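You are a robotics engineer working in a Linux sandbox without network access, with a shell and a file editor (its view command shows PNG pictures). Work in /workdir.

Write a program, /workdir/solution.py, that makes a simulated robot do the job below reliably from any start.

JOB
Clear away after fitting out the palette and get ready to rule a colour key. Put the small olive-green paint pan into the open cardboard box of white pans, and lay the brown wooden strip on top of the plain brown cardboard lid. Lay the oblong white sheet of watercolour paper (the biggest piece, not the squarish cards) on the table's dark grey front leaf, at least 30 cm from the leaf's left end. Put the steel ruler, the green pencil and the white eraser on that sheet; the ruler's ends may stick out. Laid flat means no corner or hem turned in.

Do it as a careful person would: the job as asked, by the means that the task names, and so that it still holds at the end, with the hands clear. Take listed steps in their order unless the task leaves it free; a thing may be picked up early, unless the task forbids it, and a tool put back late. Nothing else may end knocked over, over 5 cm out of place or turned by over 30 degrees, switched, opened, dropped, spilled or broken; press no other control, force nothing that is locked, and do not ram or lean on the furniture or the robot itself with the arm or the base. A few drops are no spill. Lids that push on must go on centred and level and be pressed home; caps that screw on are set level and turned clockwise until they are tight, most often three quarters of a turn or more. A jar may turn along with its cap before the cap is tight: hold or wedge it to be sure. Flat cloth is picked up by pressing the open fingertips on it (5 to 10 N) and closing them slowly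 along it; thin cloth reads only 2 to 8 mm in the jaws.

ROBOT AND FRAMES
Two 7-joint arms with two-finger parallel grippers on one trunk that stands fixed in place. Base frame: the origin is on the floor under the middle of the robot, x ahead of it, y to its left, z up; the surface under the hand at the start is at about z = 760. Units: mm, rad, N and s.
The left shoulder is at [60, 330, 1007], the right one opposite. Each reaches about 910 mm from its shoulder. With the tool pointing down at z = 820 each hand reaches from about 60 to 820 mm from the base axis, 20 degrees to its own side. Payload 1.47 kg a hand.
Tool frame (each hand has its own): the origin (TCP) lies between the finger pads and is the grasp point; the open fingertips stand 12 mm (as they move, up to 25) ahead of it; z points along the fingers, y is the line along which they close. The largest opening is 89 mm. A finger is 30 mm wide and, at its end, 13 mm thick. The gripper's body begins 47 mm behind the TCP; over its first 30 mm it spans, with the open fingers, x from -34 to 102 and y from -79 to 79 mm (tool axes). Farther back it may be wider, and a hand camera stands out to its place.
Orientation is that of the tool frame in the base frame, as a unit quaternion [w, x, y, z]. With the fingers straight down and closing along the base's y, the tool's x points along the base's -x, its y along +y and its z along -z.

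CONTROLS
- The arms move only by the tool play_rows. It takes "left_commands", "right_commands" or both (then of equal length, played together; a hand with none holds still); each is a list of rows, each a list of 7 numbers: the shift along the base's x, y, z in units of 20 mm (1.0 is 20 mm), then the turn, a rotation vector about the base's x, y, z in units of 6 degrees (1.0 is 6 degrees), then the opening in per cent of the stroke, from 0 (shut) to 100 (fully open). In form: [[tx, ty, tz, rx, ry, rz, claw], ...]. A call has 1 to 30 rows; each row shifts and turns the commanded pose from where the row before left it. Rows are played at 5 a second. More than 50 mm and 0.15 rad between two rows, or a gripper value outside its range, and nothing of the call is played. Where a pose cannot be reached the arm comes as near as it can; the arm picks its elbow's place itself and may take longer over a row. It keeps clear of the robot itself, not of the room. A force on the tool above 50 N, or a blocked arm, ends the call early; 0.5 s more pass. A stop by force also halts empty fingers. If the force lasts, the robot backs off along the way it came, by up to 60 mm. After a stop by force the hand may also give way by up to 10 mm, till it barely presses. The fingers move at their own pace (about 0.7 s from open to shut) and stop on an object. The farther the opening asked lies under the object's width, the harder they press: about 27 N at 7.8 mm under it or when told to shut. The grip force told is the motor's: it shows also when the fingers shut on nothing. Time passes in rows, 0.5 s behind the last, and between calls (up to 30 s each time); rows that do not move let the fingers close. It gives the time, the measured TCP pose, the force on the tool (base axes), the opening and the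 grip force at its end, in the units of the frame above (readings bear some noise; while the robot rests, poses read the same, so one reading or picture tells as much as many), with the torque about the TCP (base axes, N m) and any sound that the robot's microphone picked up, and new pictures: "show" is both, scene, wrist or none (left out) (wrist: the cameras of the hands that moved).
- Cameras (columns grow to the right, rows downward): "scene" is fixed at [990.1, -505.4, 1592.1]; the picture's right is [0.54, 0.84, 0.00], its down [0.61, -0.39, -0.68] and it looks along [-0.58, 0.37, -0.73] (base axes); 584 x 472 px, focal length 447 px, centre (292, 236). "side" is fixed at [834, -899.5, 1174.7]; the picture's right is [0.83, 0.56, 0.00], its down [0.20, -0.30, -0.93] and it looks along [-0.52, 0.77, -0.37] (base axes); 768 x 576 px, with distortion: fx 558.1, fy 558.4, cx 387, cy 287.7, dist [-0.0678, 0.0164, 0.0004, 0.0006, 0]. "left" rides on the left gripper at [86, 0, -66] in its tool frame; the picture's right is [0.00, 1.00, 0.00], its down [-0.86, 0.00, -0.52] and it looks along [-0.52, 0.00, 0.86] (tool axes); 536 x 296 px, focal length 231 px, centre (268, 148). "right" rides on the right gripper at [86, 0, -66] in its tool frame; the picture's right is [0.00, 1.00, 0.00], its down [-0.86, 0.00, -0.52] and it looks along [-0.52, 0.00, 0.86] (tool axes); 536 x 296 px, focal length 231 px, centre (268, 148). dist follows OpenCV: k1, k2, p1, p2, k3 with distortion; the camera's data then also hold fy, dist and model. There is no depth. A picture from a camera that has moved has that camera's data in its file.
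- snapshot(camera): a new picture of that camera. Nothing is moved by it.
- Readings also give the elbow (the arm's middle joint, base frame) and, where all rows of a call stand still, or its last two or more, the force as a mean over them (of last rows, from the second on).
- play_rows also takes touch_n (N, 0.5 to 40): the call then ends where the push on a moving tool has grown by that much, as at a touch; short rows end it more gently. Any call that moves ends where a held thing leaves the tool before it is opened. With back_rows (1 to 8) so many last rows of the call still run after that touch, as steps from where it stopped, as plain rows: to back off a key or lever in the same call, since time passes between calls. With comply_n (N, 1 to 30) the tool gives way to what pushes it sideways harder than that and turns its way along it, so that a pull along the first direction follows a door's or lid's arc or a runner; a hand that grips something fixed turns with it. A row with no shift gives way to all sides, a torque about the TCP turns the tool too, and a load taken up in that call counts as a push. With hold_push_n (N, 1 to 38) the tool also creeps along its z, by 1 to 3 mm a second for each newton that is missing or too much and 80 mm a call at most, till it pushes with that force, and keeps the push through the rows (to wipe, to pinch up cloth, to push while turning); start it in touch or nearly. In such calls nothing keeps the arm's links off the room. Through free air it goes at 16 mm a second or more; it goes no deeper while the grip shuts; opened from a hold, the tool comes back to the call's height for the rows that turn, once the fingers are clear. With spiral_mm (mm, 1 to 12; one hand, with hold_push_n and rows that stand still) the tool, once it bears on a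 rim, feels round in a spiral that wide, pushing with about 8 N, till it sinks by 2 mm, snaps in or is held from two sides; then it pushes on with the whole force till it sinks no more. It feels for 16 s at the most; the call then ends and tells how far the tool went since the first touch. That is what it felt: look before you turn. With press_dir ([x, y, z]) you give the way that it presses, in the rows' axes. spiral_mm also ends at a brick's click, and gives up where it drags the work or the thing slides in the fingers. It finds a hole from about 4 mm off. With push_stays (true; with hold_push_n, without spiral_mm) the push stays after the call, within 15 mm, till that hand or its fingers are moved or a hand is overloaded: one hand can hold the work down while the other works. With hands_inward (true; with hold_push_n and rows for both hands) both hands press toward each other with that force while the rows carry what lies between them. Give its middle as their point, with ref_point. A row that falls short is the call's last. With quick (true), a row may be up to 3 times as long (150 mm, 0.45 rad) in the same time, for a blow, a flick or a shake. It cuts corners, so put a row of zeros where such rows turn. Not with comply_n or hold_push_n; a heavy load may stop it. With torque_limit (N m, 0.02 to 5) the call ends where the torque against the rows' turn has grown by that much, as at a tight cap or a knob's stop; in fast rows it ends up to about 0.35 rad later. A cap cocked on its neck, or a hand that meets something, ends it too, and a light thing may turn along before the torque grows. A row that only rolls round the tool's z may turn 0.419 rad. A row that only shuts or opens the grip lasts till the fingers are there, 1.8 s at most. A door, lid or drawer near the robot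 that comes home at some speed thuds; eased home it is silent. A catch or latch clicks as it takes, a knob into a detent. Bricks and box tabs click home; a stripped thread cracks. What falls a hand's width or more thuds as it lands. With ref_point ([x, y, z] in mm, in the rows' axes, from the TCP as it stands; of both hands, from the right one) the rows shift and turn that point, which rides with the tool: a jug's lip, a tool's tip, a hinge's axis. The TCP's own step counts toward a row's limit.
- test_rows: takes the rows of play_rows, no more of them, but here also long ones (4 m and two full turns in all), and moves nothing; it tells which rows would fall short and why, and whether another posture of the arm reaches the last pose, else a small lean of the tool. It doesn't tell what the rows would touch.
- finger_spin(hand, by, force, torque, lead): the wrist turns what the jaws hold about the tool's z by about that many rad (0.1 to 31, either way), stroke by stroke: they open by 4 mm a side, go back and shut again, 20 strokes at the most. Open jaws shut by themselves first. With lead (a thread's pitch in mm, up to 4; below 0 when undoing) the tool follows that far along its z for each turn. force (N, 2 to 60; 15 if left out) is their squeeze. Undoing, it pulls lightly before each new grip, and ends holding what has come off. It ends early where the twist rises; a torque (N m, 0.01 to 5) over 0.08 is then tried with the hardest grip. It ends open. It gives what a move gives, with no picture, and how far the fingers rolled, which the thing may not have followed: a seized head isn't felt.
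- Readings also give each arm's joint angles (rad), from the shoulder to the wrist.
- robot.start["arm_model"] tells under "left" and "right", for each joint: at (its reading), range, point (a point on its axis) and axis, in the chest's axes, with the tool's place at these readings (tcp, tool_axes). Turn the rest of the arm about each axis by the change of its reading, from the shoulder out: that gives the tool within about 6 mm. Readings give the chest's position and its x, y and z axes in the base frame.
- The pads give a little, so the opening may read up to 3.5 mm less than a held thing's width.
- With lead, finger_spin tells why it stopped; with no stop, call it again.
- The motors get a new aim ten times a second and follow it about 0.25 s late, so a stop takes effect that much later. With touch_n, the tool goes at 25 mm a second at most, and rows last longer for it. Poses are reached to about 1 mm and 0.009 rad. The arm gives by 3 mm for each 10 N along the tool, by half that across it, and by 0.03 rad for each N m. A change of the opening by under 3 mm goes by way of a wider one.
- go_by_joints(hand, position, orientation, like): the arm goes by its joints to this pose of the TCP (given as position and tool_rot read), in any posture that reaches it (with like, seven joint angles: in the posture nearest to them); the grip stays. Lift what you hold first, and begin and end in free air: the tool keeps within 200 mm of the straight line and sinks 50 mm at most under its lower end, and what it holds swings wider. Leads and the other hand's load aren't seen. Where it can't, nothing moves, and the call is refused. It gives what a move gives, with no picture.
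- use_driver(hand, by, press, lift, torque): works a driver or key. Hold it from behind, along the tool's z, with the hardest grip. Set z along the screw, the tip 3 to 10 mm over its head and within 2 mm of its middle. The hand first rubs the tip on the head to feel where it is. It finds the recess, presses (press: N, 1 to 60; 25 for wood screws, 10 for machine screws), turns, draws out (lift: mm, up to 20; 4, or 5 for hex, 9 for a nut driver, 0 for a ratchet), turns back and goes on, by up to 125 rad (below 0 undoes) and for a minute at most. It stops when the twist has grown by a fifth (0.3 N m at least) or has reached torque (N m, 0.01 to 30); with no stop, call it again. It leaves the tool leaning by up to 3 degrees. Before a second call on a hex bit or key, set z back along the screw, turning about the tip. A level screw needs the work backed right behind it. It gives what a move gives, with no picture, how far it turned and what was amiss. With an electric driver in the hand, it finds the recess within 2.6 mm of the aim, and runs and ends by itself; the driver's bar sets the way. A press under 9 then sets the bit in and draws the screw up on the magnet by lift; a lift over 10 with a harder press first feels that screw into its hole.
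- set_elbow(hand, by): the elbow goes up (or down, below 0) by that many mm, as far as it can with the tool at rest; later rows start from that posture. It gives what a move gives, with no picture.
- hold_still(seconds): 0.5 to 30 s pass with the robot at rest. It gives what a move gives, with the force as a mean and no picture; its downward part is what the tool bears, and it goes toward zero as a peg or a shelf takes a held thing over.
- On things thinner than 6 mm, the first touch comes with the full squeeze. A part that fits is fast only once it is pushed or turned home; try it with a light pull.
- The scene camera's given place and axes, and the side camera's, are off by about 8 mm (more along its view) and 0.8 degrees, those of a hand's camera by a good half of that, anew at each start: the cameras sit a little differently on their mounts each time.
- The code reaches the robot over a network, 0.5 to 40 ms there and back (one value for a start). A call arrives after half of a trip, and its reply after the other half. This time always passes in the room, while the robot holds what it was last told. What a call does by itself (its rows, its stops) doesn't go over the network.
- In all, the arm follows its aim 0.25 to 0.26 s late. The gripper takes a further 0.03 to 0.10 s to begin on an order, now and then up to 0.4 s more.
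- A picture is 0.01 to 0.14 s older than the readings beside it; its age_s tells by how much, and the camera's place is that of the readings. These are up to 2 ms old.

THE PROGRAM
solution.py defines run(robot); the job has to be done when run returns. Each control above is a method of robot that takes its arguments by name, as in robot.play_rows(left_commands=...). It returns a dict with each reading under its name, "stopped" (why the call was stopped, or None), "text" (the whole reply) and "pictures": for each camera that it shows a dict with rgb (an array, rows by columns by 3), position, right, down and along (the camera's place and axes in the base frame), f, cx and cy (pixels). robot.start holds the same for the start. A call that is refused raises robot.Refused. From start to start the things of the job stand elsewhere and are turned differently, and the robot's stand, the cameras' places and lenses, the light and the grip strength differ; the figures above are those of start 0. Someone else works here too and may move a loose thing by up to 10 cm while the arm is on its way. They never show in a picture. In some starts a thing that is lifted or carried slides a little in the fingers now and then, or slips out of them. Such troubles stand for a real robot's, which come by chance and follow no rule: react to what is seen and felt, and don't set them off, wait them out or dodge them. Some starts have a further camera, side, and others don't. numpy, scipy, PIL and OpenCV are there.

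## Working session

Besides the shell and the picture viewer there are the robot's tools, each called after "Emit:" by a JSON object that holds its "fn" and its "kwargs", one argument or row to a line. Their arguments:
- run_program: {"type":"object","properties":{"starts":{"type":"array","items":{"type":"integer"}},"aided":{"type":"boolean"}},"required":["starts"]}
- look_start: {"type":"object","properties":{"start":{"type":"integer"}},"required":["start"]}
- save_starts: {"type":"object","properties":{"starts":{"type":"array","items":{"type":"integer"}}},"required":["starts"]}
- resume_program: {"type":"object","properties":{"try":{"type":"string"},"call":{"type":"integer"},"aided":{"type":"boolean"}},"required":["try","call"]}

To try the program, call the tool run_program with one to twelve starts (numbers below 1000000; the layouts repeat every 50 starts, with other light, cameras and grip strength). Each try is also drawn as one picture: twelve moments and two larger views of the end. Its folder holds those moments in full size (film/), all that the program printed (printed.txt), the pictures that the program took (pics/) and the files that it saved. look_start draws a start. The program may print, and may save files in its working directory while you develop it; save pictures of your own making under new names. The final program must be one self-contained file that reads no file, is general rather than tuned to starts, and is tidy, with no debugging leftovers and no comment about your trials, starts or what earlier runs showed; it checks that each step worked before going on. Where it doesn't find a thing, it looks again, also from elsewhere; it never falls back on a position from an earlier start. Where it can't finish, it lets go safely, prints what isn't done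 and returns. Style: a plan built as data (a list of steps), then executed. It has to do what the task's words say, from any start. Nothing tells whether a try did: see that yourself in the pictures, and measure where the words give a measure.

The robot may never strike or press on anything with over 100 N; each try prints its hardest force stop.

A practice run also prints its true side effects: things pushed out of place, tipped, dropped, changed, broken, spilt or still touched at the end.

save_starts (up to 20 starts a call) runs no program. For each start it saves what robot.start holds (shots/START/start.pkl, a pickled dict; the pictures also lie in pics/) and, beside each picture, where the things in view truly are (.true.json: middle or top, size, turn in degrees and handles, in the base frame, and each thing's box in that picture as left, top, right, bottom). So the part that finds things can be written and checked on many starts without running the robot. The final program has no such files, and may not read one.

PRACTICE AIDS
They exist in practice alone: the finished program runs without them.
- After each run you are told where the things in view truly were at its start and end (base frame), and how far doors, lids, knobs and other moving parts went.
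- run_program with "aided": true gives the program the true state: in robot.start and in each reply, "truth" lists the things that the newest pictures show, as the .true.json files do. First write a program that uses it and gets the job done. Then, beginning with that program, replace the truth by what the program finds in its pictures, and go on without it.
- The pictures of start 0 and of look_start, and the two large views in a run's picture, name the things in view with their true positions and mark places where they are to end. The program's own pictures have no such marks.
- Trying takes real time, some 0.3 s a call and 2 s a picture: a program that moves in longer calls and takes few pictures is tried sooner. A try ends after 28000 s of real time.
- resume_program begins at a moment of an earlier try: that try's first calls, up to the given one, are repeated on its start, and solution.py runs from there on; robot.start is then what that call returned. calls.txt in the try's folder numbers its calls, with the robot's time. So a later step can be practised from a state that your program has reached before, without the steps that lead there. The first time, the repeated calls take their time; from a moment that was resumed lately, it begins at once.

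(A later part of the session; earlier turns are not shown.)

```bash
cd /workdir; sed -n 1,420p solution.py
```

```text
"""Clears away after fitting out the palette and sets up a sheet for ruling a colour key.

The hand cameras survey the table; each thing is then looked at from straight above before it is
handled, and each step of PLAN is checked by eye before the next. Units: mm, rad, N; base frame.
"""
import itertools
from collections import Counter
from dataclasses import dataclass, replace

import cv2
import numpy as np
from scipy.optimize import least_squares
from scipy.spatial.transform import Rotation

TABLE_Z = 760.0
TABLE_BOUNDS = (230, 960, -820, 900)     # x and y range in which the table is looked for


class Trouble(Exception):
    """A step did not go as meant; it can be tried again."""


class Slipped(Trouble):
    """What a hand held is no longer in its fingers."""


# ------------------------------------------------------------------ things and places

SURE, LIKELY = 0.3, 0.15      # scores of a fit that is believed, and of one worth a closer look


@dataclass(frozen=True)
class Kind:
    """What a thing is like. Colours are (lightness, redness, yellowness) over the leaf's."""
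    name: str
    length: float
    width: float
    height: float
    colour: tuple
    spread: tuple
    filling: tuple = None     # colour and spread of its inside, if it is hollow
    bands: tuple = None       # (place along it, step in redness) where its colour changes
    shadowed: bool = False    # always lighter than what is next to it, if only by its shadow
    at_first: float = SURE    # the score that it needs when first seen; more where other things look like it
    tip_gap: float = 2.0      # how far the fingertips are raised from a touch before they grip it
    least_lean: float = 0.0   # a very thin thing is gripped with the corners of leaning fingers
    give: float = 6.0         # how far under its top a load may feel for it (below 0: it bears no push)

    @property
    def size(self):
        return np.array([self.length, self.width])

    @property
    def white(self):
        return self.colour[0] > 0.5

    @property
    def look_from(self):
        """The least distance from which a hand camera sees all of it between the fingers."""
        return max(150.0, (np.linalg.norm(self.size) / 2 + 10) / 0.46)

    @property
    def slant(self):
        """How far off the vertical it can be looked at before its sides blur its outline."""
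        return 0.12 if self.height > 15 else 0.22


LEAF = Kind("front leaf", 1500, 256, 0, (0.0, 0.0, 0.0), (0.25, 0.04, 0.04))
PAN = Kind("olive pan", 30, 19, 10, (-0.1, -0.04, 0.3), (0.55, 0.08, 0.12),
           filling=((0.05, -0.05, 0.26), (0.6, 0.085, 0.15)))
BOX = Kind("box of pans", 112, 98, 34, (-0.55, 0.14, 0.31), (0.7, 0.11, 0.17),
           filling=((0.1, 0.0, 0.06), (0.7, 0.07, 0.1)), give=22.0)
STRIP = Kind("wooden strip", 108, 15, 10, (-0.05, 0.22, 0.58), (0.45, 0.08, 0.12))
LID = Kind("cardboard lid", 118, 104, 20, (0.08, 0.13, 0.31), (0.38, 0.06, 0.08))
SHEET = Kind("sheet", 180, 125, 0.5, (0.75, 0.02, 0.085), (0.32, 0.055, 0.065), give=-2.2)
RULER = Kind("ruler", 315, 30, 2, (0.6, -0.01, 0.025), (0.28, 0.05, 0.055), tip_gap=-0.5, least_lean=0.26)
PENCIL = Kind("pencil", 173, 7.5, 5, (-0.2, -0.48, 0.24), (0.7, 0.26, 0.18), tip_gap=-0.5,
              bands=((-86.7, 1.0), (-76.2, -1.0), (-63.0, -1.0), (70.3, 1.5)))
ERASER = Kind("eraser", 62, 22, 12, (0.74, 0.02, 0.08), (0.32, 0.065, 0.08), shadowed=True, at_first=0.5, tip_gap=2.5)
GRIPPABLE = (RULER, PENCIL, STRIP, ERASER, PAN)
THINGS = (BOX, LID, SHEET, *GRIPPABLE)


def direction(angle):
    return np.array([np.cos(angle), np.sin(angle)])


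def wrap(angle, period=2 * np.pi):
    return (angle + period / 2) % period - period / 2


@dataclass(frozen=True)
class Pose:
    """Where an oblong lies: its middle, the way of its long axis and the level of its foot."""
    x: float
    y: float
    angle: float
    z: float = TABLE_Z

    @property
    def xy(self):
        return np.array([self.x, self.y])

    @property
    def axes(self):
        return np.array([direction(self.angle), direction(self.angle + np.pi / 2)])

    def distance(self, other):
        return float(np.linalg.norm(self.xy - other.xy))

    def matches(self, other):
        """Whether an oblong lies much the same at both poses."""
        return self.distance(other) < 5 and abs(wrap(self.angle - other.angle, np.pi)) < 0.15

    def to_world(self, local):
        return self.xy + np.asarray(local) @ self.axes

    def offset(self, along=0.0, across=0.0, turn=0.0, up=0.0):
        return Pose(*self.to_world([along, across]), self.angle + turn, self.z + up)

    def corners(self, size):
        return self.to_world(np.array([(1, 1), (-1, 1), (-1, -1), (1, -1)]) * size / 2)

    def points(self, size, spacing=8):
        """Points all over an oblong of that size."""
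        ticks = [np.linspace(-side / 2, side / 2, int(side / spacing) + 2) for side in size]
        return self.to_world(np.dstack(np.meshgrid(*ticks)).reshape(-1, 2))

    def swept(self, size, target, turn):
        """Points all over the ground that an oblong covers on its way to the target."""
        return np.concatenate([Pose(*(self.xy + part * (target.xy - self.xy)), self.angle + part * turn).points(size)
                               for part in np.linspace(0, 1, 12)])

    def gap(self, size, points):
        """How far each point lies outside an oblong of that size (below 0: inside it)."""
        beyond = abs((np.asarray(points) - self.xy) @ self.axes.T) - np.asarray(size) / 2
        return np.linalg.norm(np.maximum(beyond, 0), axis=-1) + np.minimum(beyond.max(-1), 0)


# ------------------------------------------------------------------ pictures

class Shot:
    """One hand-camera picture.

    `mount` is the camera's correction: a turn and a shift. `hidden` lists the corner points of
    whatever stands in the way of the view: the fingers and their load.
    """

    def __init__(self, picture, mount, hidden):
        self.mount = mount
        self.given_at = np.array(picture["position"], float)
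        self.given_axes = np.array([picture[k] for k in ("right", "down", "along")], float)
        self.f, self.centre = picture["f"], np.array([picture["cx"], picture["cy"]]) - 0.5
        self.log = np.log(np.asarray(picture["rgb"], np.float32) + 6)
        self.leaf_colour = None
        clear = np.ones(self.log.shape[:2], np.float32)
        for corners in hidden:
            cv2.fillConvexPoly(clear, cv2.convexHull(np.int32(self.pixels(corners).clip(-9999, 9999))), 0)
        self.clear = cv2.erode(clear, np.ones((11, 11)))

    def frame(self):
        axes = Rotation.from_rotvec(self.mount[:3]).as_matrix() @ self.given_axes
        return self.given_at + self.mount[3:] @ self.given_axes, axes

    def pixels(self, points):
        at, axes = self.frame()
        p = (points - at) @ axes.T
        return p[..., :2] / np.maximum(p[..., 2:], 1e-3) * self.f + self.centre

    def rays(self, pixels):
        """The camera's place, and each pixel's sideways run per mm of descent."""
        at, axes = self.frame()
        d = np.c_[(pixels - self.centre) / self.f, np.ones(len(pixels))] @ axes
        return at, d[:, :2] / -d[:, 2:]

    def from_above(self, grid, z):
        """Log colours of the level plane at z, and how well each cell is seen (0: not)."""
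        points = np.dstack([grid, np.full(grid.shape[:2], z)])
        uv = self.pixels(points).astype(np.float32)
        colour = cv2.remap(self.log, uv, None, cv2.INTER_CUBIC, borderMode=cv2.BORDER_REPLICATE)
        seen = cv2.remap(self.clear, uv, None, cv2.INTER_LINEAR) > 0.99
        offset = points - self.frame()[0]
        steep = -offset[..., 2] / np.linalg.norm(offset, axis=2)
        return colour, (seen * (steep > 0.55) * steep ** 3).astype(np.float32)


def make_grid(x0, x1, y0, y1, cell):
    return np.dstack(np.meshgrid(np.arange(x0, x1, cell), np.arange(y0, y1, cell), indexing="ij"))


def match_patches(a, b, grid, tops):
    """Pixels that show the same spots of the table in the shots a and b."""
    (grey_a, seen_a), (grey_b, seen_b) = tops
    half, reach, cell = 9, 12, grid[1, 0, 0] - grid[0, 0, 0]
    room = cv2.erode((seen_a & seen_b).astype(np.uint8), np.ones((2 * half + 9,) * 2), borderValue=0)
    edge = half + reach
    room[:edge] = room[-edge:] = room[:, :edge] = room[:, -edge:] = 0
    corners = cv2.goodFeaturesToTrack(grey_a, 150, 0.002, 12, mask=room, blockSize=9) if room.any() else None
    pairs = []
    for j, i in [] if corners is None else corners.reshape(-1, 2).astype(int):
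        fit = cv2.matchTemplate(grey_b[i - edge:i + edge + 1, j - edge:j + edge + 1],
                                grey_a[i - half:i + half + 1, j - half:j + half + 1], cv2.TM_CCOEFF_NORMED)
        m, n = np.unravel_index(fit.argmax(), fit.shape)
        if fit[m, n] < 0.88 or min(m, n) == 0 or max(m, n) == 2 * reach:
            continue
        dm, dn = np.gradient(fit[m - 1:m + 2, n - 1:n + 2].astype(float))
        mixed = np.gradient(dm, axis=1)[1, 1]
        bend = np.array([[dm[2, 1] - dm[0, 1], mixed], [mixed, dn[1, 2] - dn[1, 0]]])
        if np.linalg.eigvalsh(bend).max() < -0.008:
            shift = np.array([m, n]) - reach - np.linalg.solve(bend, [dm[1, 1], dn[1, 1]])
            pairs.append([[*grid[i, j], TABLE_Z], [*(grid[i, j] + shift * cell), TABLE_Z]])
    pairs = np.array(pairs).reshape(-1, 2, 3)
    return a.pixels(pairs[:, 0]), b.pixels(pairs[:, 1])


def calibrate(shots, mounts):
    """Adjusts the cameras' mounts so that overlapping shots agree on the table top."""
    grid = make_grid(280, 1000, -720, 720, 1.5)
    tops = [(cv2.GaussianBlur(np.exp(c.mean(2) / 2), (0, 0), 0.8), w > 0)
            for c, w in (s.from_above(grid, TABLE_Z) for s in shots)]
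    links = [(shots[i], shots[j], *match_patches(shots[i], shots[j], grid, (tops[i], tops[j])))
             for i, j in itertools.combinations(range(len(shots)), 2)]
    links = [link for link in links if len(link[2])]
    spread = np.tile([0.008] * 3 + [4.0] * 3, len(mounts))

    def misfit(x, tolerance):
        for mount, values in zip(mounts, (x * spread).reshape(-1, 6)):
            mount[:] = values
        errors = []
        for a, b, in_a, in_b in links:
            (at_a, run_a), (at_b, run_b) = a.rays(in_a), b.rays(in_b)
            gap = (at_a[:2] + run_a * (at_a[2] - TABLE_Z - 1)) - (at_b[:2] + run_b * (at_b[2] - TABLE_Z - 1))
            parallax = run_a - run_b
            size = np.linalg.norm(parallax, axis=1) + 1e-6
            along = (gap * parallax).sum(1) / size / np.hypot(1, 1.5 * size)
            across = (gap[:, 0] * parallax[:, 1] - gap[:, 1] * parallax[:, 0]) / size
            e = np.c_[along, across] / tolerance
            r2 = (e ** 2).sum(1, keepdims=True) + 1e-9
            errors.append((e * np.sqrt(np.log1p(r2) / r2)).ravel())
        return np.concatenate(errors + [x])

    x = np.concatenate(mounts) / spread
    for tolerance in (4.0, 1.5, 0.7):
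        x = least_squares(misfit, x, args=(tolerance,), max_nfev=25).x
    misfit(x, 1.0)


BURNT = np.log(256)      # above this log colour a pixel is too bright to show its hue


class ColourChart:
    """A coarse map of the table's colours, by which each shot's exposure and cast are told."""

    def __init__(self):
        self.grid = make_grid(280, 960, -720, 720, 5.0)
        self.colour = np.full((*self.grid.shape[:2], 3), np.nan)

    def balance(self, shot):
        """Gives the shot the colour that the leaf has in it, and notes what is new on the table."""
        colour, weight = shot.from_above(self.grid, TABLE_Z)
        usable = (weight > 0) & (colour.max(2) < BURNT)
        shared = usable & ~np.isnan(self.colour[..., 0])
        if shared.sum() > 50:
            shot.leaf_colour = np.median((colour - self.colour)[shared], 0)
        else:
            nearest = usable & (abs(self.grid[..., 0] - 440) < 60)
            shot.leaf_colour = np.median(colour[nearest] if nearest.any() else shot.log.reshape(-1, 3), 0)
        colour = colour - shot.leaf_colour
        new = usable & ~(abs(colour - self.colour).max(2) < 0.35)
        self.colour[new] = colour[new]


class TopView:
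    """Shots merged into one map of a level plane, in (lightness, redness, yellowness)."""

    OPPONENT = np.float32([[1 / 3, 1 / 3, 1 / 3], [1, -1, 0], [0.5, 0.5, -1]])

    def __init__(self, shots, z, bounds, cell):
        self.grid, self.cell = make_grid(*bounds, cell), cell
        total = np.zeros((*self.grid.shape[:2], 4), np.float32)
        weights = np.zeros(self.grid.shape[:2], np.float32)
        for shot in shots:
            colour, weight = shot.from_above(self.grid, z)
            total += np.dstack([colour - shot.leaf_colour, colour.max(2) > BURNT]) * weight[..., None] ** 2
            weights += weight ** 2
        self.seen = weights > 0
        mean = total / np.maximum(weights, 1e-9)[..., None]
        self.colour, self.burnt = mean[..., :3] @ self.OPPONENT.T, mean[..., 3]


def around(pose, radius):
    return pose.x - radius, pose.x + radius, pose.y - radius, pose.y + radius


# ------------------------------------------------------------------ finding things

def likeness(colours, mean, spread):
    d2 = (((colours - np.float32(mean)) / np.float32(spread)) ** 2).sum(-1)
    return 1 / (1 + (d2 / 1.5) ** 2)


class Matcher:
    """Scores how well an oblong of one kind fits a top view. Poses are rows of (x, y, angle).

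    The outlines of the `others`, given as (kind, pose), hardly count as the oblong's own.
    """

    def __init__(self, view, kind, others=()):
        self.view, self.kind = view, kind
        body = kind.bands[-1][0] - kind.bands[-2][0] if kind.bands else kind.length
        self.half = np.array([body, kind.width]) / 2
        rim = np.maximum(likeness(view.colour, kind.colour, kind.spread), 0.85 * view.burnt * kind.white)
        inner = likeness(view.colour, *kind.filling) if kind.filling else rim
        self.layers = np.dstack([view.colour * np.float32([1, 2, 2]), rim])
        taken = sum((pose.gap(other.size, view.grid) < 0 for other, pose in others), np.zeros(view.seen.shape))
        self.cover = np.dstack([inner * view.seen, view.seen, taken, view.burnt]).astype(np.float32)

    def sample(self, image, poses, local):
        c, s = np.cos(poses[:, 2:]), np.sin(poses[:, 2:])
        x, y = ((poses[:, :2] - self.view.grid[0, 0]) / self.view.cell).T[..., None]
        u, v = local.T / self.view.cell
        return cv2.remap(image, np.float32(y + u * s + v * c), np.float32(x + u * c - v * s), cv2.INTER_LINEAR)

    def fill(self, poses):
        """The likeness of the oblong's inside, and the share of it that is in view."""
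        span = self.half - min(10, self.half[1] * 0.55)
        rows = np.linspace(-1, 1, 3 if self.kind.width < 50 else 6)
        local = np.array([(u, v) for u in np.linspace(-1, 1, 7) for v in rows]) * span
        like, seen = self.sample(self.cover, poses, local).mean(1).T[:2]
        return like / (seen + 1e-3), seen

    def edges(self, poses, reach, count):
        """At `count` points a side: how well the outline parts the kind's colour from another."""
        along = np.linspace(-0.85, 0.85, count)
        normals = np.repeat([(1, 0), (-1, 0), (0, 1), (0, -1)], count, axis=0)
        points = (normals + np.tile(along, 4)[:, None] * (normals == 0)) * self.half
        inner, outer = points - normals * np.minimum(reach, self.half * 0.6), points + normals * reach
        inside, outside = (self.sample(self.layers, poses, p) for p in (inner, outer))
        within, without = (self.sample(self.cover, poses, p) for p in (inner, outer))
        step = np.linalg.norm(inside[..., :3] - outside[..., :3], axis=-1)
        if self.kind.shadowed:      # a burnt-out top shows only a part of its step in lightness
            step = np.maximum(inside[..., 0] - outside[..., 0], 0) * (1 + 6 * within[..., 3])
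        edge = step / (step + 0.15) * (0.3 + 0.7 * inside[..., 3])
        if not self.kind.white:     # only white things are met on their own colour
            edge *= 1 - 0.7 * outside[..., 3]
        edge *= 1 - 0.6 * np.minimum(abs(within[..., 2] - without[..., 2]), 1)
        return np.where(within[..., 1] * without[..., 1] > 0.99, edge, np.nan)

    def score(self, poses, reach, count):
        scores = []
        for part in np.array_split(poses, len(poses) // 20000 + 1):
            like, seen = self.fill(part)
            sides = np.nan_to_num(self.edges(part, reach, count), nan=0.2).reshape(-1, 4, count).mean(2)
            scores.append(like / (1 / (sides + 0.02)).mean(1) * np.minimum(1, seen / 0.7))
        return np.concatenate(scores)

    def refine(self, pose):
        steps = np.array(list(itertools.product(range(-2, 3), repeat=3))) / (1, 1, self.half.max())
        for size, reach in ((2.5, 4.0), (1.2, 2.5), (0.6, 2.0), (0.3, 2.0)):
            for _ in range(4):
                nearby = pose + steps * size
                scores = self.score(nearby, reach, 16)
                if scores.max() <= scores[len(steps) // 2]:
                    break
                pose = nearby[scores.argmax()]
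        return float(self.score(pose[None], 3.0, 16)[0]), self.by_bands(pose) if self.kind.bands else pose

    def by_bands(self, pose):
        """The pose of the whole of a banded thing, from that of its body."""
        shifts = np.arange(-20, 20, 0.25)
        tries = np.array([(*(pose[:2] + shift * direction(pose[2])), pose[2] + flip)
                          for flip in (0, np.pi) for shift in shifts])
        strip = np.array([(u, v) for u in (0.5, 1.5, 2.5, 3.5) for v in (-1.5, 0, 1.5)])

        def redness(place, way):
            return self.sample(self.layers, tries, strip * way + (place, 0))[..., 1].mean(1)

        return tries[sum(step * (redness(at, 1) - redness(at, -1)) for at, step in self.kind.bands).argmax()]

    def search(self, allowed):
        """The best fits whose middles lie in the allowed cells, as (score, pose)."""
        step = 3 * self.view.cell if self.kind.shadowed else float(np.clip(self.half[1] / 2, 3, 6))
        every = max(1, round(step / self.view.cell))
        size = max(1, round(self.half[1] / self.view.cell))
        likely = (cv2.blur(self.cover[..., 0], (size, size)) > 0.25) & allowed
        if self.kind.filling:
            likely &= cv2.blur(self.layers[..., 3] * self.view.seen, (3 * size, 3 * size)) > 0.02
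        spots = self.view.grid[::every, ::every][likely[::every, ::every]]
        if not len(spots):
            return []
        angles = np.arange(0, np.pi, min(0.26, 1.3 * step / np.linalg.norm(self.half)))
        poses = np.c_[np.repeat(spots, len(angles), axis=0), np.tile(angles, len(spots))]
        scores = self.score(poses, step, 4)
        fits = []
        while len(fits) < 8 and scores.max() > 0.03:
            best = poses[scores.argmax()]
            fits.append(self.refine(best))
            close = np.linalg.norm(poses[:, :2] - best[:2], axis=1) < 4 * step
            scores[close & (abs(wrap(poses[:, 2] - best[2], np.pi)) < 0.5)] = 0
        return fits


def find_leaf(shots):
    """The leaf's pose, with its long axis pointing to the robot's left."""
    view = TopView(shots, TABLE_Z, TABLE_BOUNDS, 1.5)
    matcher = Matcher(view, LEAF)
    window = tuple(int(side / view.cell) for side in LEAF.size)
    cover = cv2.blur(matcher.cover[..., 0], window, borderType=cv2.BORDER_CONSTANT)
    x, y = view.grid[np.unravel_index(cover.argmax(), cover.shape)]
    poses = np.array([(x + dx, y + dy, np.pi / 2 + turn) for dx in range(-40, 41, 4)
                      for dy in range(-80, 81, 4) for turn in np.arange(-0.06, 0.061, 0.006)])
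    score, pose = matcher.refine(poses[matcher.score(poses, 5.0, 16).argmax()])
    if score < 0.15:
        raise Trouble("the front leaf is not to be seen")
    return Pose(*pose)


def outline_in(shot, kind, pose):
    """How plainly the shot shows each point of the thing's outline about there (NaN: hidden)."""
    view = TopView([shot], pose.z + kind.height, around(pose, kind.length / 2 + kind.width / 2 + 12), 1.0)
```

```bash
cd /workdir; sed -n 420,830p solution.py
```

```text
    view = TopView([shot], pose.z + kind.height, around(pose, kind.length / 2 + kind.width / 2 + 12), 1.0)
    near = np.array([(pose.x + dx, pose.y + dy, pose.angle) for dx in (0, -3, 3) for dy in (0, -3, 3)])
    return max(Matcher(view, kind).edges(near, 3.5, 16), key=np.nansum)


def high_parts(shots, kind, pose, above):
    """The points of what a box holds that stand higher than the level `above`, by parallax."""
    grid = make_grid(*around(pose, kind.length * 0.7), 0.8)
    levels = np.arange(pose.z + 2, pose.z + kind.height + 3, 2.0)
    misfits = []
    for z in levels:
        greys = [shot.from_above(grid, z)[0].mean(2) for shot in shots]
        details = [grey - cv2.GaussianBlur(grey, (0, 0), 5) for grey in greys]
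        misfits.append(cv2.GaussianBlur(np.var(details, axis=0), (0, 0), 3))
    misfits = np.array(misfits)
    high = misfits[levels > above + 3].min(0) + 0.001 < 0.7 * misfits[levels < above].min(0)
    high = cv2.morphologyEx(np.uint8(high), cv2.MORPH_OPEN, np.ones((4, 4))) > 0
    return grid[high & (pose.gap(kind.size, grid) < -7)]


# ------------------------------------------------------------------ the hands

OPEN = 89.0                                   # the widest opening
FINGER = np.array([30.0, 13.0])               # a finger's width and thickness
CAMERA_IN_TOOL = np.array([86.0, 0.0, -66.0])
TRAVEL_Z = TABLE_Z + 76                       # of the tool's centre: clears all that lies about
HOVER = 45.0                                  # the fingertips' height from which they feel their way down
TOUCH = 3.0                                   # the push that counts as a touch
ARRIVED = (8.0, 0.12)                         # the distance and turn within which a station is reached
MAX_ROWS = 30                                 # in one call


def fingertip(opening):
    """How far the fingertips stand ahead of the tool's centre."""
    return float(np.interp(opening, (0, 15, 30, 40, 50, 70, 89), (24.3, 25.5, 25, 24.1, 23, 18.7, 12.3)))


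@dataclass(frozen=True)
class Station:
    """A pose of the tool: its centre, the way to its camera's side and its fingers' lean that way."""
    x: float
    y: float
    z: float
    heading: float
    lean: float

    @staticmethod
    def of_camera(x, y, z, heading, lean):
        turned = Station(0, 0, 0, heading, lean).rotation.apply(CAMERA_IN_TOOL)
        return Station(*(np.array([x, y, z]) - turned), heading, lean)

    @staticmethod
    def touching(spot, heading, lean, opening):
        """The station at which the fingertips touch a surface on both sides of the spot."""
        drop = fingertip(opening) * np.cos(lean) + FINGER[0] / 2 * np.sin(lean)
        return Station(spot.x, spot.y, spot.z + drop, heading, lean)

    @property
    def at(self):
        return np.array([self.x, self.y, self.z])

    @property
    def rotation(self):
        return Rotation.from_euler("ZYX", [self.heading, -self.lean, np.pi])

    def near(self, other, distance, turn):
        """Whether the two stations, seen from above, differ by less than that distance and turn."""
        return np.hypot(self.x - other.x, self.y - other.y) < distance and abs(self.heading - other.heading) < turn

    def raised(self, by):
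        return replace(self, z=self.z + by)

    def lifted(self):
        return replace(self, z=max(self.z, TRAVEL_Z))

    def carried(self, origin, target, turn):
        """Where the tool is once it has taken a thing from origin to target, turning it so."""
        local = origin.axes @ (self.at[:2] - origin.xy)
        x, y = replace(target, angle=origin.angle + turn).to_world(local)
        return Station(x, y, self.z + target.z - origin.z, self.heading + turn, self.lean)


class Hand:
    """One arm with its gripper and camera."""

    def __init__(self, robot, side):
        self.robot, self.side, self.reading = robot, side, robot.start
        model = robot.start["arm_model"][side]
        self.shoulder = np.add(robot.start["chest position"], model["point"][0])
        self.wrist_sign = -np.sign(np.dot(model["axis"][-1], model["tool_axes"][2]))     # heading per last joint
        self.mount = np.zeros(6)
        self.grip = OPEN
        self.load = None       # the kind that is held, and its middle's offset along the heading
        self.unreached = []    # stations of which the arm fell short

    def read(self, name):
        return self.reading[f"{self.side}_{name}"]

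    def bearing(self, point):
        return np.arctan2(point[1] - self.shoulder[1], point[0] - self.shoulder[0])

    def natural(self, heading, point):
        """Of the headings a full turn apart, that which twists the wrist least at this point."""
        return self.bearing(point) + wrap(heading - self.bearing(point))

    def strain(self, station):
        """A cost that grows as the station nears the limits of the arm's reach or the wrist's turn."""
        fingers = np.append(np.sin(station.lean) * direction(station.heading), -np.cos(station.lean))
        wrist = station.at - 247 * fingers - self.shoulder
        along = wrist @ fingers
        stretch = np.hypot(along, np.linalg.norm(wrist - along * fingers) - 76)
        twist = abs(station.heading - self.bearing(station.at))
        crossing = -np.sign(self.shoulder[1]) * station.y
        failures = sum(station.near(other, 60, 0.8) for other in self.unreached)
        return ((max(0, stretch - 580) / 25) ** 2 + (max(0, 220 - stretch) / 40) ** 2 + stretch / 1000
                + (max(0, twist - 1.9) / 0.4) ** 2 + twist / 10 + (max(0, crossing - 60) / 80) ** 2 + 3 * failures)

    @property
    def rotation(self):
        return Rotation.from_quat(np.roll(self.read("tool_rot"), -1))

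    def here(self):
        """The measured station; the wrist's reading tells the whole turns of its heading."""
        x, y, z = self.rotation.apply([1, 0, 0])
        rough = self.bearing(self.read("position")) + self.wrist_sign * self.read("joint angles")[-1]
        return Station(*self.read("position"), rough + wrap(np.arctan2(y, x) - rough), np.arcsin(z))

    def row(self, shift=(0, 0, 0), turn=(0, 0, 0)):
        return [float(v) for v in (*np.divide(shift, 20), *np.degrees(turn) / 6, self.grip / OPEN * 100)]

    def rows(self, stations, step=40.0, turn=0.13):
        """Rows that lead through the stations in straight lines."""
        rows, last, rotation = [], self.here(), self.rotation
        for goal in stations:
            swing = np.array([goal.heading - last.heading, goal.lean - last.lean])
            count = int(np.ceil(max(np.linalg.norm(goal.at - last.at) / step, np.linalg.norm(swing) / turn)))
            for i in range(1, count + 1):
                after = Station(0, 0, 0, *(swing * i / count + (last.heading, last.lean))).rotation
                rows.append(self.row((goal.at - last.at) / count, (after * rotation.inv()).as_rotvec()))
                rotation = after
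            last = goal
        return rows

    def route(self, goal, start=None):
        """The stations on the way to the goal: up, across and down."""
        return [(start or self.here()).lifted(), goal.lifted(), goal]

    def send(self, control, rows, **options):
        try:
            return control(**{f"{self.side}_commands": rows}, **options)
        except self.robot.Refused as refusal:
            raise Trouble(f"the {self.side} arm refused a move: {refusal}") from refusal

    def reaches(self, stations):
        for turn in (0.6, 1.5):
            rows = self.rows(stations, step=2000, turn=turn)
            if len(rows) <= MAX_ROWS:
                return "fall short" not in self.send(self.robot.test_rows, rows)["text"]
        return False

    def play(self, rows, **options):
        """Plays the rows; returns why they were stopped, if they were."""
        for first in range(0, len(rows), MAX_ROWS):
            self.reading = self.send(self.robot.play_rows, rows[first:first + MAX_ROWS], **options)
            if self.reading["stopped"]:
                break
        if self.load and not self.holds(self.load[0]):
            kind, self.load = self.load[0], None
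            raise Slipped(f"the {kind.name} slipped out of the fingers")
        return self.reading["stopped"]

    def go(self, stations):
        """Moves through free air, more gently with a load."""
        pace = (30.0, 0.11) if self.load else (40.0, 0.13)
        stopped = self.play(self.rows(stations, *pace) + [self.row()] * 2)
        if not self.here().near(stations[-1], *ARRIVED):
            self.unreached.append(stations[-1])
        if stopped:
            raise Trouble(f"the {self.side} arm was stopped: {stopped}")

    def rise(self):
        self.go([self.here().lifted()])

    def feel_down(self, goal, beyond=6.0):
        """Lowers the tool till it touches or is that far under the goal; returns its height over the goal."""
        here = self.here()
        if not here.near(goal, *ARRIVED):
            raise Trouble(f"the {self.side} arm fell short")
        for stations, step in (([replace(goal, z=here.z - 3), goal.raised(7)], 4.0),
                               ([goal.raised(4), goal.raised(-beyond)], 1.5)):
            if self.play(self.rows(stations, step) + [self.row()], touch_n=TOUCH):
                break
        return self.here().z - goal.z

    def nudge_up(self, by):
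        self.play([self.row((0, 0, by))])

    def set_grip(self, opening):
        self.grip = float(np.clip(opening, 0, OPEN))
        self.play([self.row()] * 3)

    def holds(self, kind):
        return -3.5 < self.read("opening") - kind.width < 2.5

    def shot(self, reading=None):
        """The hand camera's picture in that reading, or a new one."""
        pictures = (reading or self.robot.snapshot(camera=self.side))["pictures"]
        half, tip = self.read("opening") / 2, fingertip(self.read("opening"))
        finger = np.array([(x, half + y, tip + z) for x in (-15, 15)
                           for y, z in ((-1, 0), (7, 0), (14, -17), (28, -60), (-2, -60))])
        hidden = [self.rotation.apply(finger * (1, side, 1)) + self.read("position") for side in (1, -1)]
        if self.load:
            kind, offset = self.load
            here = self.here()
            corners = Pose(here.x, here.y, here.heading).offset(offset).corners(kind.size + (16, 8))
            hidden.append(np.array([(*xy, here.z - 22 + z) for xy in corners for z in (-10, kind.height + 4)]))
        return Shot(pictures[self.side], self.mount, hidden)


# ------------------------------------------------------------------ what is known of the table

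# Camera places (x, y, z, heading, lean) of the left and the right hand that together see the table;
# what the fingers hide in one shot shows in the next.
SURVEY = (((500, 560, 1140, 0, 0.38), (500, -560, 1140, 0, 0.38)),
          ((500, 330, 1140, 0, 0.38), (500, -100, 1140, 0, 0.38)),
          ((500, 100, 1140, 0, 0.38), (500, -330, 1140, 0, 0.38)),
          ((620, 90, 1060, -1.22, 0.49), (720, -400, 1110, 0, 0.54)),
          ((720, 330, 1110, 0, 0.54), (700, -150, 1060, 1.22, 0.49)))
REST = {"left": Station(380, 500, 1020, 0, 0.17), "right": Station(380, -500, 1020, 0, 0.17)}
STRAY = 300.0                 # how far from where it was last known a thing is looked for


class Bench:
    """The two hands, and where they last saw each thing."""

    def __init__(self, robot):
        self.robot = robot
        self.hands = [Hand(robot, side) for side in ("left", "right")]
        self.chart = ColourChart()
        self.leaf = None
        self.poses = {}            # where each thing was last seen or laid
        self.outlines = {}         # how plain its outline was in the last close look
        self.lost = set()          # things that were seen, but not found there by the fingers
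        self.misses = Counter()    # close looks that did not show a thing; each shifts the next viewpoint
        self.doubted = {}          # where a thing was last thought to have been moved from
        self.snags = []            # spots where the fingers or their load met something unseen
        self.working = set(self.hands)
        self.latest = None         # the last close shot, as long as nothing was touched since

    def use(self, hand):
        """Makes room for this hand (None: for neither) by sending the other to rest."""
        for other in self.hands:
            if other is not hand and other in self.working:
                other.go(other.route(REST[other.side]))
        self.working = {hand}

    def move_both(self, stations):
        """Moves both hands at once; where that is stopped, each goes on by itself as far as it can."""
        self.working = set(self.hands)
        rows = [hand.rows(hand.route(station)) for hand, station in zip(self.hands, stations)]
        count = max(map(len, rows)) + 2
        left, right = (own + [hand.row()] * (count - len(own)) for hand, own in zip(self.hands, rows))
        for first in range(0, count, MAX_ROWS):
            part = slice(first, first + MAX_ROWS)
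            reading = self.robot.play_rows(left_commands=left[part], right_commands=right[part])
            for hand in self.hands:
                hand.reading = reading
            if reading["stopped"]:
                for hand, station in zip(self.hands, stations):
                    hand.play(hand.rows(hand.route(station)) + [hand.row()] * 2)
                return

    def survey(self):
        """Shots of the whole table, by both hands."""
        first, self.latest = self.leaf is None, None
        shots = [hand.shot(hand.reading) for hand in self.hands if first and hand.reading is self.robot.start]
        for places in SURVEY:
            self.move_both([Station.of_camera(*place) for place in places])
            shots += [hand.shot() for hand in self.hands]
        if first:
            calibrate(shots, [hand.mount for hand in self.hands])
        for shot in shots:
            self.chart.balance(shot)
        if first:
            self.leaf = find_leaf(shots)
        return shots

    def take_stock(self, kinds=THINGS):
        """Notes each thing's likeliest place on the whole table, whatever was known of it."""
        shots = self.survey()
        for kind in kinds:
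            self.outlines.pop(kind, None)
            self.lost.discard(kind)
            fits = self.sight(kind, shots, TABLE_Z, TABLE_BOUNDS, 1.5)
            if fits:
                self.poses[kind] = fits[0][1]

    def sight(self, kind, shots, level, bounds, cell, hint=None):
        """Where the shots may show the thing lying at that level: (score, pose), best first."""
        view = TopView(shots, level + kind.height, bounds, cell)
        allowed = (view.grid - self.leaf.xy) @ self.leaf.axes[1] < LEAF.width / 2
        if kind.white and BOX in self.poses:      # the box's white pans could be taken for it
            allowed &= self.poses[BOX].gap(BOX.size, view.grid) > 0
        others = [known for known in self.poses.items() if kind.shadowed and known[0] is not kind]
        matcher = Matcher(view, kind, others)
        fits = matcher.search(allowed) + ([matcher.refine(np.append(hint.xy, hint.angle))] if hint else [])
        return [(score, Pose(*pose, level)) for score, pose in sorted(fits, key=lambda fit: -fit[0]) if score > LIKELY]

    def look(self, hand):
        shot = hand.shot()
        self.chart.balance(shot)
        return shot

    def look_down(self, x, y, z):
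        """A shot from that camera place, by the hand that gets there most easily."""
        def cost(choice):
            hand, station = choice
            turn = abs(station.heading - hand.here().heading)
            return hand.strain(station) + 6 * abs(station.lean - 0.47) + 0.2 * turn + 0.5 * (hand not in self.working)

        hand, station = min(((hand, Station.of_camera(x, y, z, hand.bearing((x, y)) + twist, lean))
                             for hand in self.hands for twist in np.linspace(-2.4, 2.4, 13)
                             for lean in (0.3, 0.38, 0.47, 0.55, 0.63, 0.72)), key=cost)
        self.use(hand)
        hand.grip = OPEN
        hand.go(hand.route(station))
        return self.look(hand)

    def look_aside(self, side):
        """A shot from a little to one side of the latest."""
        return self.look_down(*(self.latest.frame()[0] + (-25, 40 * side, 0)))

    def guesses(self, kind):
        """Rough places where the thing may lie, from ever wider looks."""
        if kind in self.lost:
            self.take_stock([kind])
        last = self.poses.get(kind)
        bounds = around(last, STRAY) if kind in self.outlines else TABLE_BOUNDS
        if last:
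            yield last
            shot = self.look_down(last.x, last.y, TABLE_Z + 380)
            yield from (pose for _, pose in self.sight(kind, [shot], TABLE_Z, bounds, 1.5)[:2])
        yield from (pose for _, pose in self.sight(kind, self.survey(), TABLE_Z, bounds, 1.5)[:3])

    def sees_well(self, kind, pose):
        """Whether the latest shot is a close one from above that place."""
        if self.latest is None:
            return False
        offset = self.latest.frame()[0] - (pose.x, pose.y, pose.z + kind.height)
        return 0.85 < offset[2] / kind.look_from < 1.4 and np.linalg.norm(offset[:2]) < kind.slant * offset[2]

    def over(self, support, kind, pose):
        """Whether a small thing at that pose has its middle over the support."""
        return (kind.width < 50 and support in self.poses
                and self.poses[support].gap(support.size, pose.xy) < 0)

    def level_at(self, kind, pose):
        """The level of what the thing lies on, if it lies there."""
        if self.over(LID, kind, pose):
            return self.poses[LID].z + LID.height
        if self.over(BOX, kind, pose):
            return self.poses[BOX].z + BOX.height - kind.height
        return TABLE_Z

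    def credit(self, kind, guess, pose):
        """What a fit gains by lying just where the thing is known to be, or loses by being far from the guess."""
        if kind in self.outlines and pose.matches(self.poses[kind]):
            return 0.1
        return -min(pose.distance(guess) / 300, 0.2)

    def close_look(self, kind, guess):
        """The thing's pose from a close shot, if it is seen there."""
        aside = 0.7 * kind.slant * kind.look_from * direction(2.4 * self.misses[kind]) * (kind in self.misses)
        pose = guess
        for _ in range(4):
            pose = replace(pose, z=self.level_at(kind, pose))
            if not self.sees_well(kind, pose):
                self.latest = self.look_down(*(pose.xy + aside), pose.z + kind.height + kind.look_from)
            fits = self.sight(kind, [self.latest], pose.z, around(pose, kind.length / 2 + 120), 1.0, hint=pose)
            if not fits:
                return None
            score, pose = max(((score + self.credit(kind, guess, fit), fit) for score, fit in fits),
                              key=lambda fit: fit[0])
            if self.sees_well(kind, pose) and pose.z == self.level_at(kind, pose):
                return pose if score > (SURE if kind in self.outlines else kind.at_first) else None
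        return None

    def level_in_box(self, kind, pose):
        """The level that was felt when the thing was laid there, or else one measured by a second shot."""
        laid = self.poses.get(kind)
        if laid and laid.z > TABLE_Z and laid.distance(pose) < 6:
            return laid.z
        shots = [self.latest, self.look_aside(1.5)]
        fits = self.sight(kind, shots[1:], pose.z, around(pose, kind.length / 2 + 30), 1.0)
        if not fits:
            return pose.z
        first, second = ((seen.xy - at[:2]) / (at[2] - pose.z - kind.height)
                         for seen, (at, _) in zip((pose, fits[0][1]), (shot.frame() for shot in shots)))
        rise = (pose.xy - fits[0][1].xy) @ (first - second) / ((first - second) ** 2).sum()
        return float(np.clip(pose.z + rise, TABLE_Z, TABLE_Z + BOX.height + kind.height))

    def locate(self, kind):
        """Looks at the thing from close by, wherever it now is, and notes its pose."""
        for guess in self.guesses(kind):
            pose = self.close_look(kind, guess)
            if pose:
                self.outlines[kind] = outline_in(self.latest, kind, pose)
                if self.over(BOX, kind, pose):
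                    pose = replace(pose, z=self.level_in_box(kind, pose))
                self.poses[kind] = pose
                return pose
```

```bash
cd /workdir; sed -n 830,1224p solution.py
```

```text
                return pose
            self.latest = None
            self.misses[kind] += 1
        raise Trouble(f"the {kind.name} is not to be seen")

    def confirm(self, kind, hand):
        """Makes sure, by what the hand sees of its outline, that the thing has not been moved.

        A doubt is not raised again once a close look has shown the thing in the same place.
        """
        pose = self.poses[kind]
        if np.linalg.norm(pose.xy - self.doubted.get(kind, np.inf)) < 5:
            return
        pairs = np.c_[outline_in(self.look(hand), kind, pose), self.outlines[kind]]
        pairs = pairs[~np.isnan(pairs).any(1)]
        if len(pairs) >= 6 and pairs[:, 0].mean() + 0.1 < 0.55 * (pairs[:, 1].mean() + 0.1):
            self.doubted[kind] = pose.xy
            raise Trouble(f"the {kind.name} is no longer where it was seen")

    def room(self, points, but):
        """How near the points come to any known thing but those named."""
        return min((pose.gap(kind.size, points).min() for kind, pose in self.poses.items() if kind not in but),
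                   default=np.inf)

    def in_the_way(self, points, within, but):
        return [kind for kind, pose in self.poses.items()
                if kind not in but and pose.gap(kind.size, points).min() < within]

    def snag_cost(self, xy):
        return sum(4.0 for snag in self.snags if np.linalg.norm(snag - xy) < 12)


# ------------------------------------------------------------------ handling

@dataclass(frozen=True)
class Transfer:
    """A way to take a thing to a target pose."""
    hand: Hand
    opening: float
    offset: float       # of the thing's middle from the fingers, along the heading
    pick: Station
    place: Station
    target: Pose


def grasps(bench, kind):
    """Ways to grip the thing where it lies: (cost, hand, opening, offset, station)."""
    pose = bench.poses[kind]
    span = np.clip(kind.length / 2 - 14, 0, 50)
    beneath = [other for other, at in bench.poses.items() if at.gap(other.size, pose.xy) < 0 or other is SHEET]
    for along in np.unique(np.linspace(-span, span, 9).round()):
        spot = pose.offset(along)
        room = bench.room(spot.points((FINGER[0] + 6, kind.width), 4), but=beneath)
        opening = kind.width + 2 * np.clip(room - FINGER[1] - 2, 3.5, 7)
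        cost = abs(along) / 25 + max(0, FINGER[1] + 9 - room) / 2 + bench.snag_cost(spot.xy)
        for hand, way, more in itertools.product(bench.hands, (1, -1), np.arange(0, 0.71, 0.1)):
            if kind.least_lean + more < 0.72:
                heading = hand.natural(pose.angle + (way < 0) * np.pi, spot.xy)
                station = Station.touching(spot, heading, kind.least_lean + more, opening)
                yield cost + 4 * more + hand.strain(station), hand, opening, -way * along, station


def plan_transfer(bench, kind, targets):
    """The easiest transfer to one of the targets, given as (cost, pose), that is within reach."""
    origin, options = bench.poses[kind], []
    for cost, hand, opening, offset, pick in sorted(grasps(bench, kind), key=lambda grasp: grasp[0])[:150]:
        for (target_cost, target), flip in itertools.product(targets, (-np.pi, 0, np.pi)):
            turn = wrap(target.angle - origin.angle, np.pi) + flip
            place = pick.carried(origin, target, turn)
            options.append((cost + target_cost + hand.strain(place) + abs(turn) / 5,
                            Transfer(hand, opening, offset, pick, place, target)))
    for _, way in sorted(options, key=lambda option: option[0])[:40]:
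        if way.hand.reaches(way.hand.route(way.pick) + way.hand.route(way.place, way.pick)):
            return way
    raise Trouble(f"the {kind.name} or its place is out of reach")


def pick_up(bench, kind, way):
    """Grips the thing; returns the transfer, corrected for where on it the fingers closed."""
    hand = way.hand
    hand.grip = way.opening
    hand.go(hand.route(way.pick.raised(HOVER)))
    bench.confirm(kind, hand)
    if hand.feel_down(way.pick) > 5.5:
        bench.snags.append(way.pick.at[:2])
        raise Trouble(f"the fingers met something beside the {kind.name}")
    hand.nudge_up(kind.tip_gap)
    hand.set_grip(kind.width - 8)
    if not hand.holds(kind):
        bench.lost.add(kind)
        raise Trouble(f"the fingers missed the {kind.name}")
    hand.load = kind, way.offset
    off = hand.here().at - way.pick.at
    x, y = way.place.at[:2] + off[:2] @ direction(way.pick.heading) * direction(way.place.heading)
    return replace(way, place=replace(way.place, x=x, y=y, z=way.place.z + off[2]))


def carry_z(bench, kind, way):
    """The tool's height on the way: low over the leaf, on which only small things lie."""
    turn = way.place.heading - way.pick.heading
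    ground = bench.poses[kind].swept(kind.size + (20, 2 * FINGER[1]), way.target, turn)
    if ((bench.leaf.xy - ground) @ bench.leaf.axes[1]).max() < LEAF.width / 2:
        return max(way.pick.z, way.place.z) + 24
    return max(TRAVEL_Z, max(way.pick.z, way.place.z) + 24)


def put_down(bench, kind, way, support):
    """Lowers the thing onto the support; over one that would slide under a push it stops just short."""
    hand = way.hand
    if support is not LEAF:
        bench.confirm(support, hand)
    higher = hand.feel_down(way.place, support.give)
    if support.give > 0 and higher < 1.5 - support.give:
        raise Trouble(f"there is nothing under the {kind.name}")
    if higher > 6.5:
        raise Trouble(f"the {kind.name} met something on its way down")
    hand.load = None
    bench.poses[kind] = way.target


def let_go(hand):
    """Opens the fingers a little and draws them up."""
    hand.load = None
    hand.nudge_up(0.5)
    hand.set_grip(hand.read("opening") + 7)
    hand.rise()


def transfer(bench, kind, targets, support):
    """Takes the thing to one of the targets; if it can't be put down there, lays it back."""
    way = plan_transfer(bench, kind, targets)
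    hand, z = way.hand, carry_z(bench, kind, way)
    bench.use(hand)
    bench.latest = None
    try:
        way = pick_up(bench, kind, way)
        hand.go([replace(hand.here(), z=z), replace(way.place, z=z)])
        put_down(bench, kind, way, support)
    except Slipped:
        here = hand.here()
        bench.poses[kind] = Pose(here.x, here.y, here.heading)
        raise
    except Trouble:
        if hand.load:
            bench.snags.append(way.target.xy)
            hand.go([replace(hand.here(), z=z), replace(way.pick, z=z)])
            hand.feel_down(way.pick)
        raise
    finally:
        let_go(hand)


def lay_aside(bench, kind, needed):
    """Moves the thing to the nearest free place on the leaf that is clear of the needed points."""
    origin, spots = bench.poses[kind], []
    for along, across, turn in itertools.product(range(-600, 700, 30), range(-90, 91, 30), range(4)):
        spot = bench.leaf.offset(along, across, turn * np.pi / 4)
        if (bench.leaf.gap(LEAF.size, spot.corners(kind.size)).max() < -35
                and spot.gap(kind.size, needed).min() > 35 and bench.room(spot.points(kind.size), [kind]) > 35):
            spots.append((spot.distance(origin) / 100 + bench.snag_cost(spot.xy), spot))
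    transfer(bench, kind, sorted(spots, key=lambda spot: spot[0])[:16], LEAF)
    bench.locate(kind)


def drag(bench, kind, target):
    """Presses the open fingertips on a flat thing and slides it to the target."""
    origin, opening, options = bench.poses[kind], 70.0, []
    turn = wrap(target.angle - origin.angle, np.pi)
    for hand, way, back, lean in itertools.product(bench.hands, (1, -1), (0, 12, 24), np.arange(0, 0.6, 0.1)):
        spot = origin.offset(across=-way * back)
        start = Station.touching(spot, hand.natural(origin.angle + way * np.pi / 2, spot.xy), lean, opening)
        end = start.carried(origin, target, turn)
        options.append((hand.strain(start) + hand.strain(end) + 4 * lean + back / 20, hand, start, end))
    for _, hand, start, end in sorted(options, key=lambda option: option[0])[:20]:
        if hand.reaches(hand.route(start) + [end, end.lifted()]):
            break
    else:
        raise Trouble(f"the {kind.name} or its place is out of reach")
    bench.use(hand)
    bench.latest, hand.grip = None, opening
    try:
        hand.go(hand.route(start.raised(HOVER)))
        bench.confirm(kind, hand)
        higher = hand.feel_down(start)
        if not -4.5 < higher < 6:
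            raise Trouble(f"the fingertips did not land on the {kind.name}")
        rows = hand.rows([end.raised(higher)], step=10, turn=0.03)
        stopped = hand.play(rows + [hand.row()] * 2, hold_push_n=5, press_dir=[0, 0, -1])
        bench.poses[kind] = Pose(*(target.xy + (hand.here().at - end.at)[:2]), target.angle)
        if stopped:
            raise Trouble(f"sliding the {kind.name} was stopped: {stopped}")
    finally:
        hand.rise()


# ------------------------------------------------------------------ steps
# A step can look at its things, tell from what was seen whether it holds, and be done.

CLEAR = 3.0      # the least room that a thing needs from its neighbours to be laid down


def shortfall(room, wanted=20):
    """The cost of having less room than wanted."""
    return float((np.maximum(0, wanted - np.asarray(room)) ** 2).sum()) / 100


@dataclass(frozen=True)
class PutOn:
    """Lays a thing on a support, wholly within an area of that size about the support's middle."""
    thing: Kind
    support: Kind
    area: tuple
    beside: tuple = ()        # what is on the support by then
    turns: tuple = (0.0,)     # angles to the support at which it may be laid
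    modest: bool = False      # it keeps to the support's fuller side, to leave room for what follows

    def __str__(self):
        return f"{self.thing.name} on the {self.support.name}"

    def look(self, bench):
        for kind in (*self.beside, self.support, self.thing):
            bench.locate(kind)

    def margins(self, bench, pose):
        """How far the thing at that pose stays inside the area's ends and sides."""
        support = bench.poses[self.support]
        return np.divide(self.area, 2) - abs((pose.corners(self.thing.size) - support.xy) @ support.axes.T).max(0)

    def holds(self, bench):
        pose = bench.poses[self.thing]
        under = bench.in_the_way(pose.points(self.thing.size, 4), -2.5, but=[self.thing])
        return self.margins(bench, pose).min() > 0 and not set(under) & set(self.beside)

    def targets(self, bench):
        """For each turn, the place with most room to the area's edges and to other things."""
        support, but = bench.poses[self.support], [self.thing, self.support]
        fuller = sum((bench.poses[kind].xy - support.xy) @ support.axes[1] for kind in self.beside)
        shifts = [(along, across) for along in (0, -25, 25) for across in range(-50, 51, 2)
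                  if not self.modest or across * fuller >= 0]

        def cost(spot):
            margins, room = self.margins(bench, spot), bench.room(spot.points(self.thing.size, 4), but)
            blocked = 100 * (margins.min() < 0) + 20 * (room < CLEAR)
            return blocked + shortfall(margins) + shortfall(room) + spot.distance(support) / 200

        spots = [min((support.offset(*shift, turn, self.support.height) for shift in shifts), key=cost)
                 for turn in self.turns]
        return [(cost(spot), spot) for spot in spots]

    def do(self, bench):
        targets = self.targets(bench)
        needed = min(targets, key=lambda target: target[0])[1].points(self.thing.size)
        for kind in bench.in_the_way(needed, CLEAR, but=[self.thing, self.support]):
            bench.locate(kind)
            if kind in GRIPPABLE and kind in bench.in_the_way(needed, CLEAR, but=[]):
                return lay_aside(bench, kind, bench.poses[self.support].points(self.area))
        transfer(bench, self.thing, targets, self.support)


class PutIn(PutOn):
    """Lays a thing into an open box, where what is in it leaves room below the rim."""

    def __str__(self):
        return f"{self.thing.name} in the {self.support.name}"

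    def holds(self, bench):
        rim = bench.poses[self.support].z + self.support.height
        return super().holds(bench) and bench.poses[self.thing].z + self.thing.height / 2 < rim

    def spots(self, box, high, level, snag_cost):
        """For each turn, the place where thing and fingers keep farthest from walls and high parts."""
        taken = np.array([FINGER[0], self.thing.width + 2 * FINGER[1] + 8])

        def cost(spot):
            crowded = np.exp(-np.maximum(spot.gap(taken, high), 0) / 6).sum() / 60
            walled = shortfall(-box.gap(self.area, spot.corners(taken)).max(), 8) * 10
            return crowded + walled + spot.distance(box) / 12 + snag_cost(spot.xy)

        shifts = list(itertools.product(range(-24, 25, 3), repeat=2))
        spots = [min((box.offset(*shift, turn, level - box.z) for shift in shifts), key=cost) for turn in self.turns]
        return [(cost(spot), spot) for spot in spots]

    def targets(self, bench):
        box = bench.locate(self.support)
        level = bench.level_at(self.thing, box)
        high = high_parts([bench.latest, bench.look_aside(1), bench.look_aside(-1)], self.support, box, level + 3)
        return self.spots(box, high, level, bench.snag_cost)


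@dataclass(frozen=True)
class SlideOntoLeaf:
    """Slides a flat thing onto the leaf, after laying aside what is in its way."""
    thing: Kind
    from_left_end: float
    then: tuple               # the steps that follow on it, whose areas are cleared as well

    def __str__(self):
        return f"{self.thing.name} on the {LEAF.name}"

    def look(self, bench):
        bench.locate(self.thing)

    def holds(self, bench):
        allowed = bench.leaf.offset(-self.from_left_end / 2)
        corners = bench.poses[self.thing].corners(self.thing.size)
        return allowed.gap(LEAF.size - (self.from_left_end, 0), corners).max() < -10

    def needed(self, bench, target, but=None):
        """The ground of the slide, and that of the following steps but for one thing's own."""
        origin = bench.poses[self.thing]
        path = origin.swept(self.thing.size, target, wrap(target.angle - origin.angle, np.pi))
        return np.concatenate([path] + [target.points(step.area) for step in self.then if step.thing is not but])

    def in_the_way(self, bench, target):
        return [kind for kind, pose in bench.poses.items() if kind is not self.thing
                and pose.gap(kind.size, self.needed(bench, target, kind)).min() < 12]

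    def target(self, bench):
        """The place on the leaf, ahead of the thing or to the left of that, with least in the way."""
        ahead = bench.leaf.axes[0] @ (bench.poses[self.thing].xy - bench.leaf.xy)
        limit = LEAF.length / 2 - self.from_left_end - self.thing.length / 2 - 45
        places = [bench.leaf.offset(min(ahead + shift, limit)) for shift in (0, 25, 50, 75)]
        return min(places, key=lambda at: sum(1 if kind in GRIPPABLE else 10 for kind in self.in_the_way(bench, at)))

    def do(self, bench):
        movable = [step.thing for step in self.then]
        for kind in movable:
            bench.locate(kind)
        target = self.target(bench)
        for kind in movable:
            if kind in self.in_the_way(bench, target):
                lay_aside(bench, kind, self.needed(bench, target, kind))
        bench.locate(self.thing)
        blocking = self.in_the_way(bench, target)
        if blocking:
            raise Trouble(f"the {blocking[0].name} is in the way")
        drag(bench, self.thing, target)


ON_THE_SHEET = (
    PutOn(RULER, SHEET, area=(365, 66)),
    PutOn(PENCIL, SHEET, area=(178, 122), beside=(RULER,), modest=True),
    PutOn(ERASER, SHEET, area=(174, 120), beside=(RULER, PENCIL)),
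)
PLAN = [
    PutIn(PAN, BOX, area=(110, 96), turns=(0.0, np.pi / 2)),
    PutOn(STRIP, LID, area=(117, 103), turns=(0.7, -0.7, 0.55, -0.55, 0.85, -0.85)),
    SlideOntoLeaf(SHEET, from_left_end=300, then=ON_THE_SHEET),
    *ON_THE_SHEET,
]
TRIES = 12      # for each step


def execute(plan, bench, seen):
    """Works on the first step that is not seen to hold, till a whole round finds nothing to do.

    `seen` keeps the steps whose things have been looked at since they were last worked on.
    """
    def first_open():
        return next((step for step in plan if step not in seen or not step.holds(bench)), None)

    tries, tries_before = Counter(), -1
    while sum(tries.values()) > tries_before:
        tries_before = sum(tries.values())
        seen.clear()
        while (step := first_open()) is not None:
            try:
                seen.discard(step)
                if tries[step] % 4 == 3:      # something else may have been moved into the way
                    for kind in THINGS:
                        bench.locate(kind)
                step.look(bench)
                seen.add(step)
                if step is not first_open():
                    continue
                if tries[step] < TRIES:
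                    seen.discard(step)
                    step.do(bench)
            except Trouble as trouble:
                print(f"{step}: {trouble}")
            tries[step] += 1
            if tries[step] > TRIES:
                return


def run(robot):
    """Finds the things, executes the plan, takes the hands away and tells what is not done."""
    bench, seen = Bench(robot), set()
    for job in (bench.take_stock, lambda: execute(PLAN, bench, seen), lambda: bench.use(None)):
        try:
            job()
        except (Trouble, robot.Refused) as trouble:
            print(trouble)
    undone = [str(step) for step in PLAN if step not in seen or not step.holds(bench)]
    print("Not done: " + "; ".join(undone) if undone else "All done.")
```

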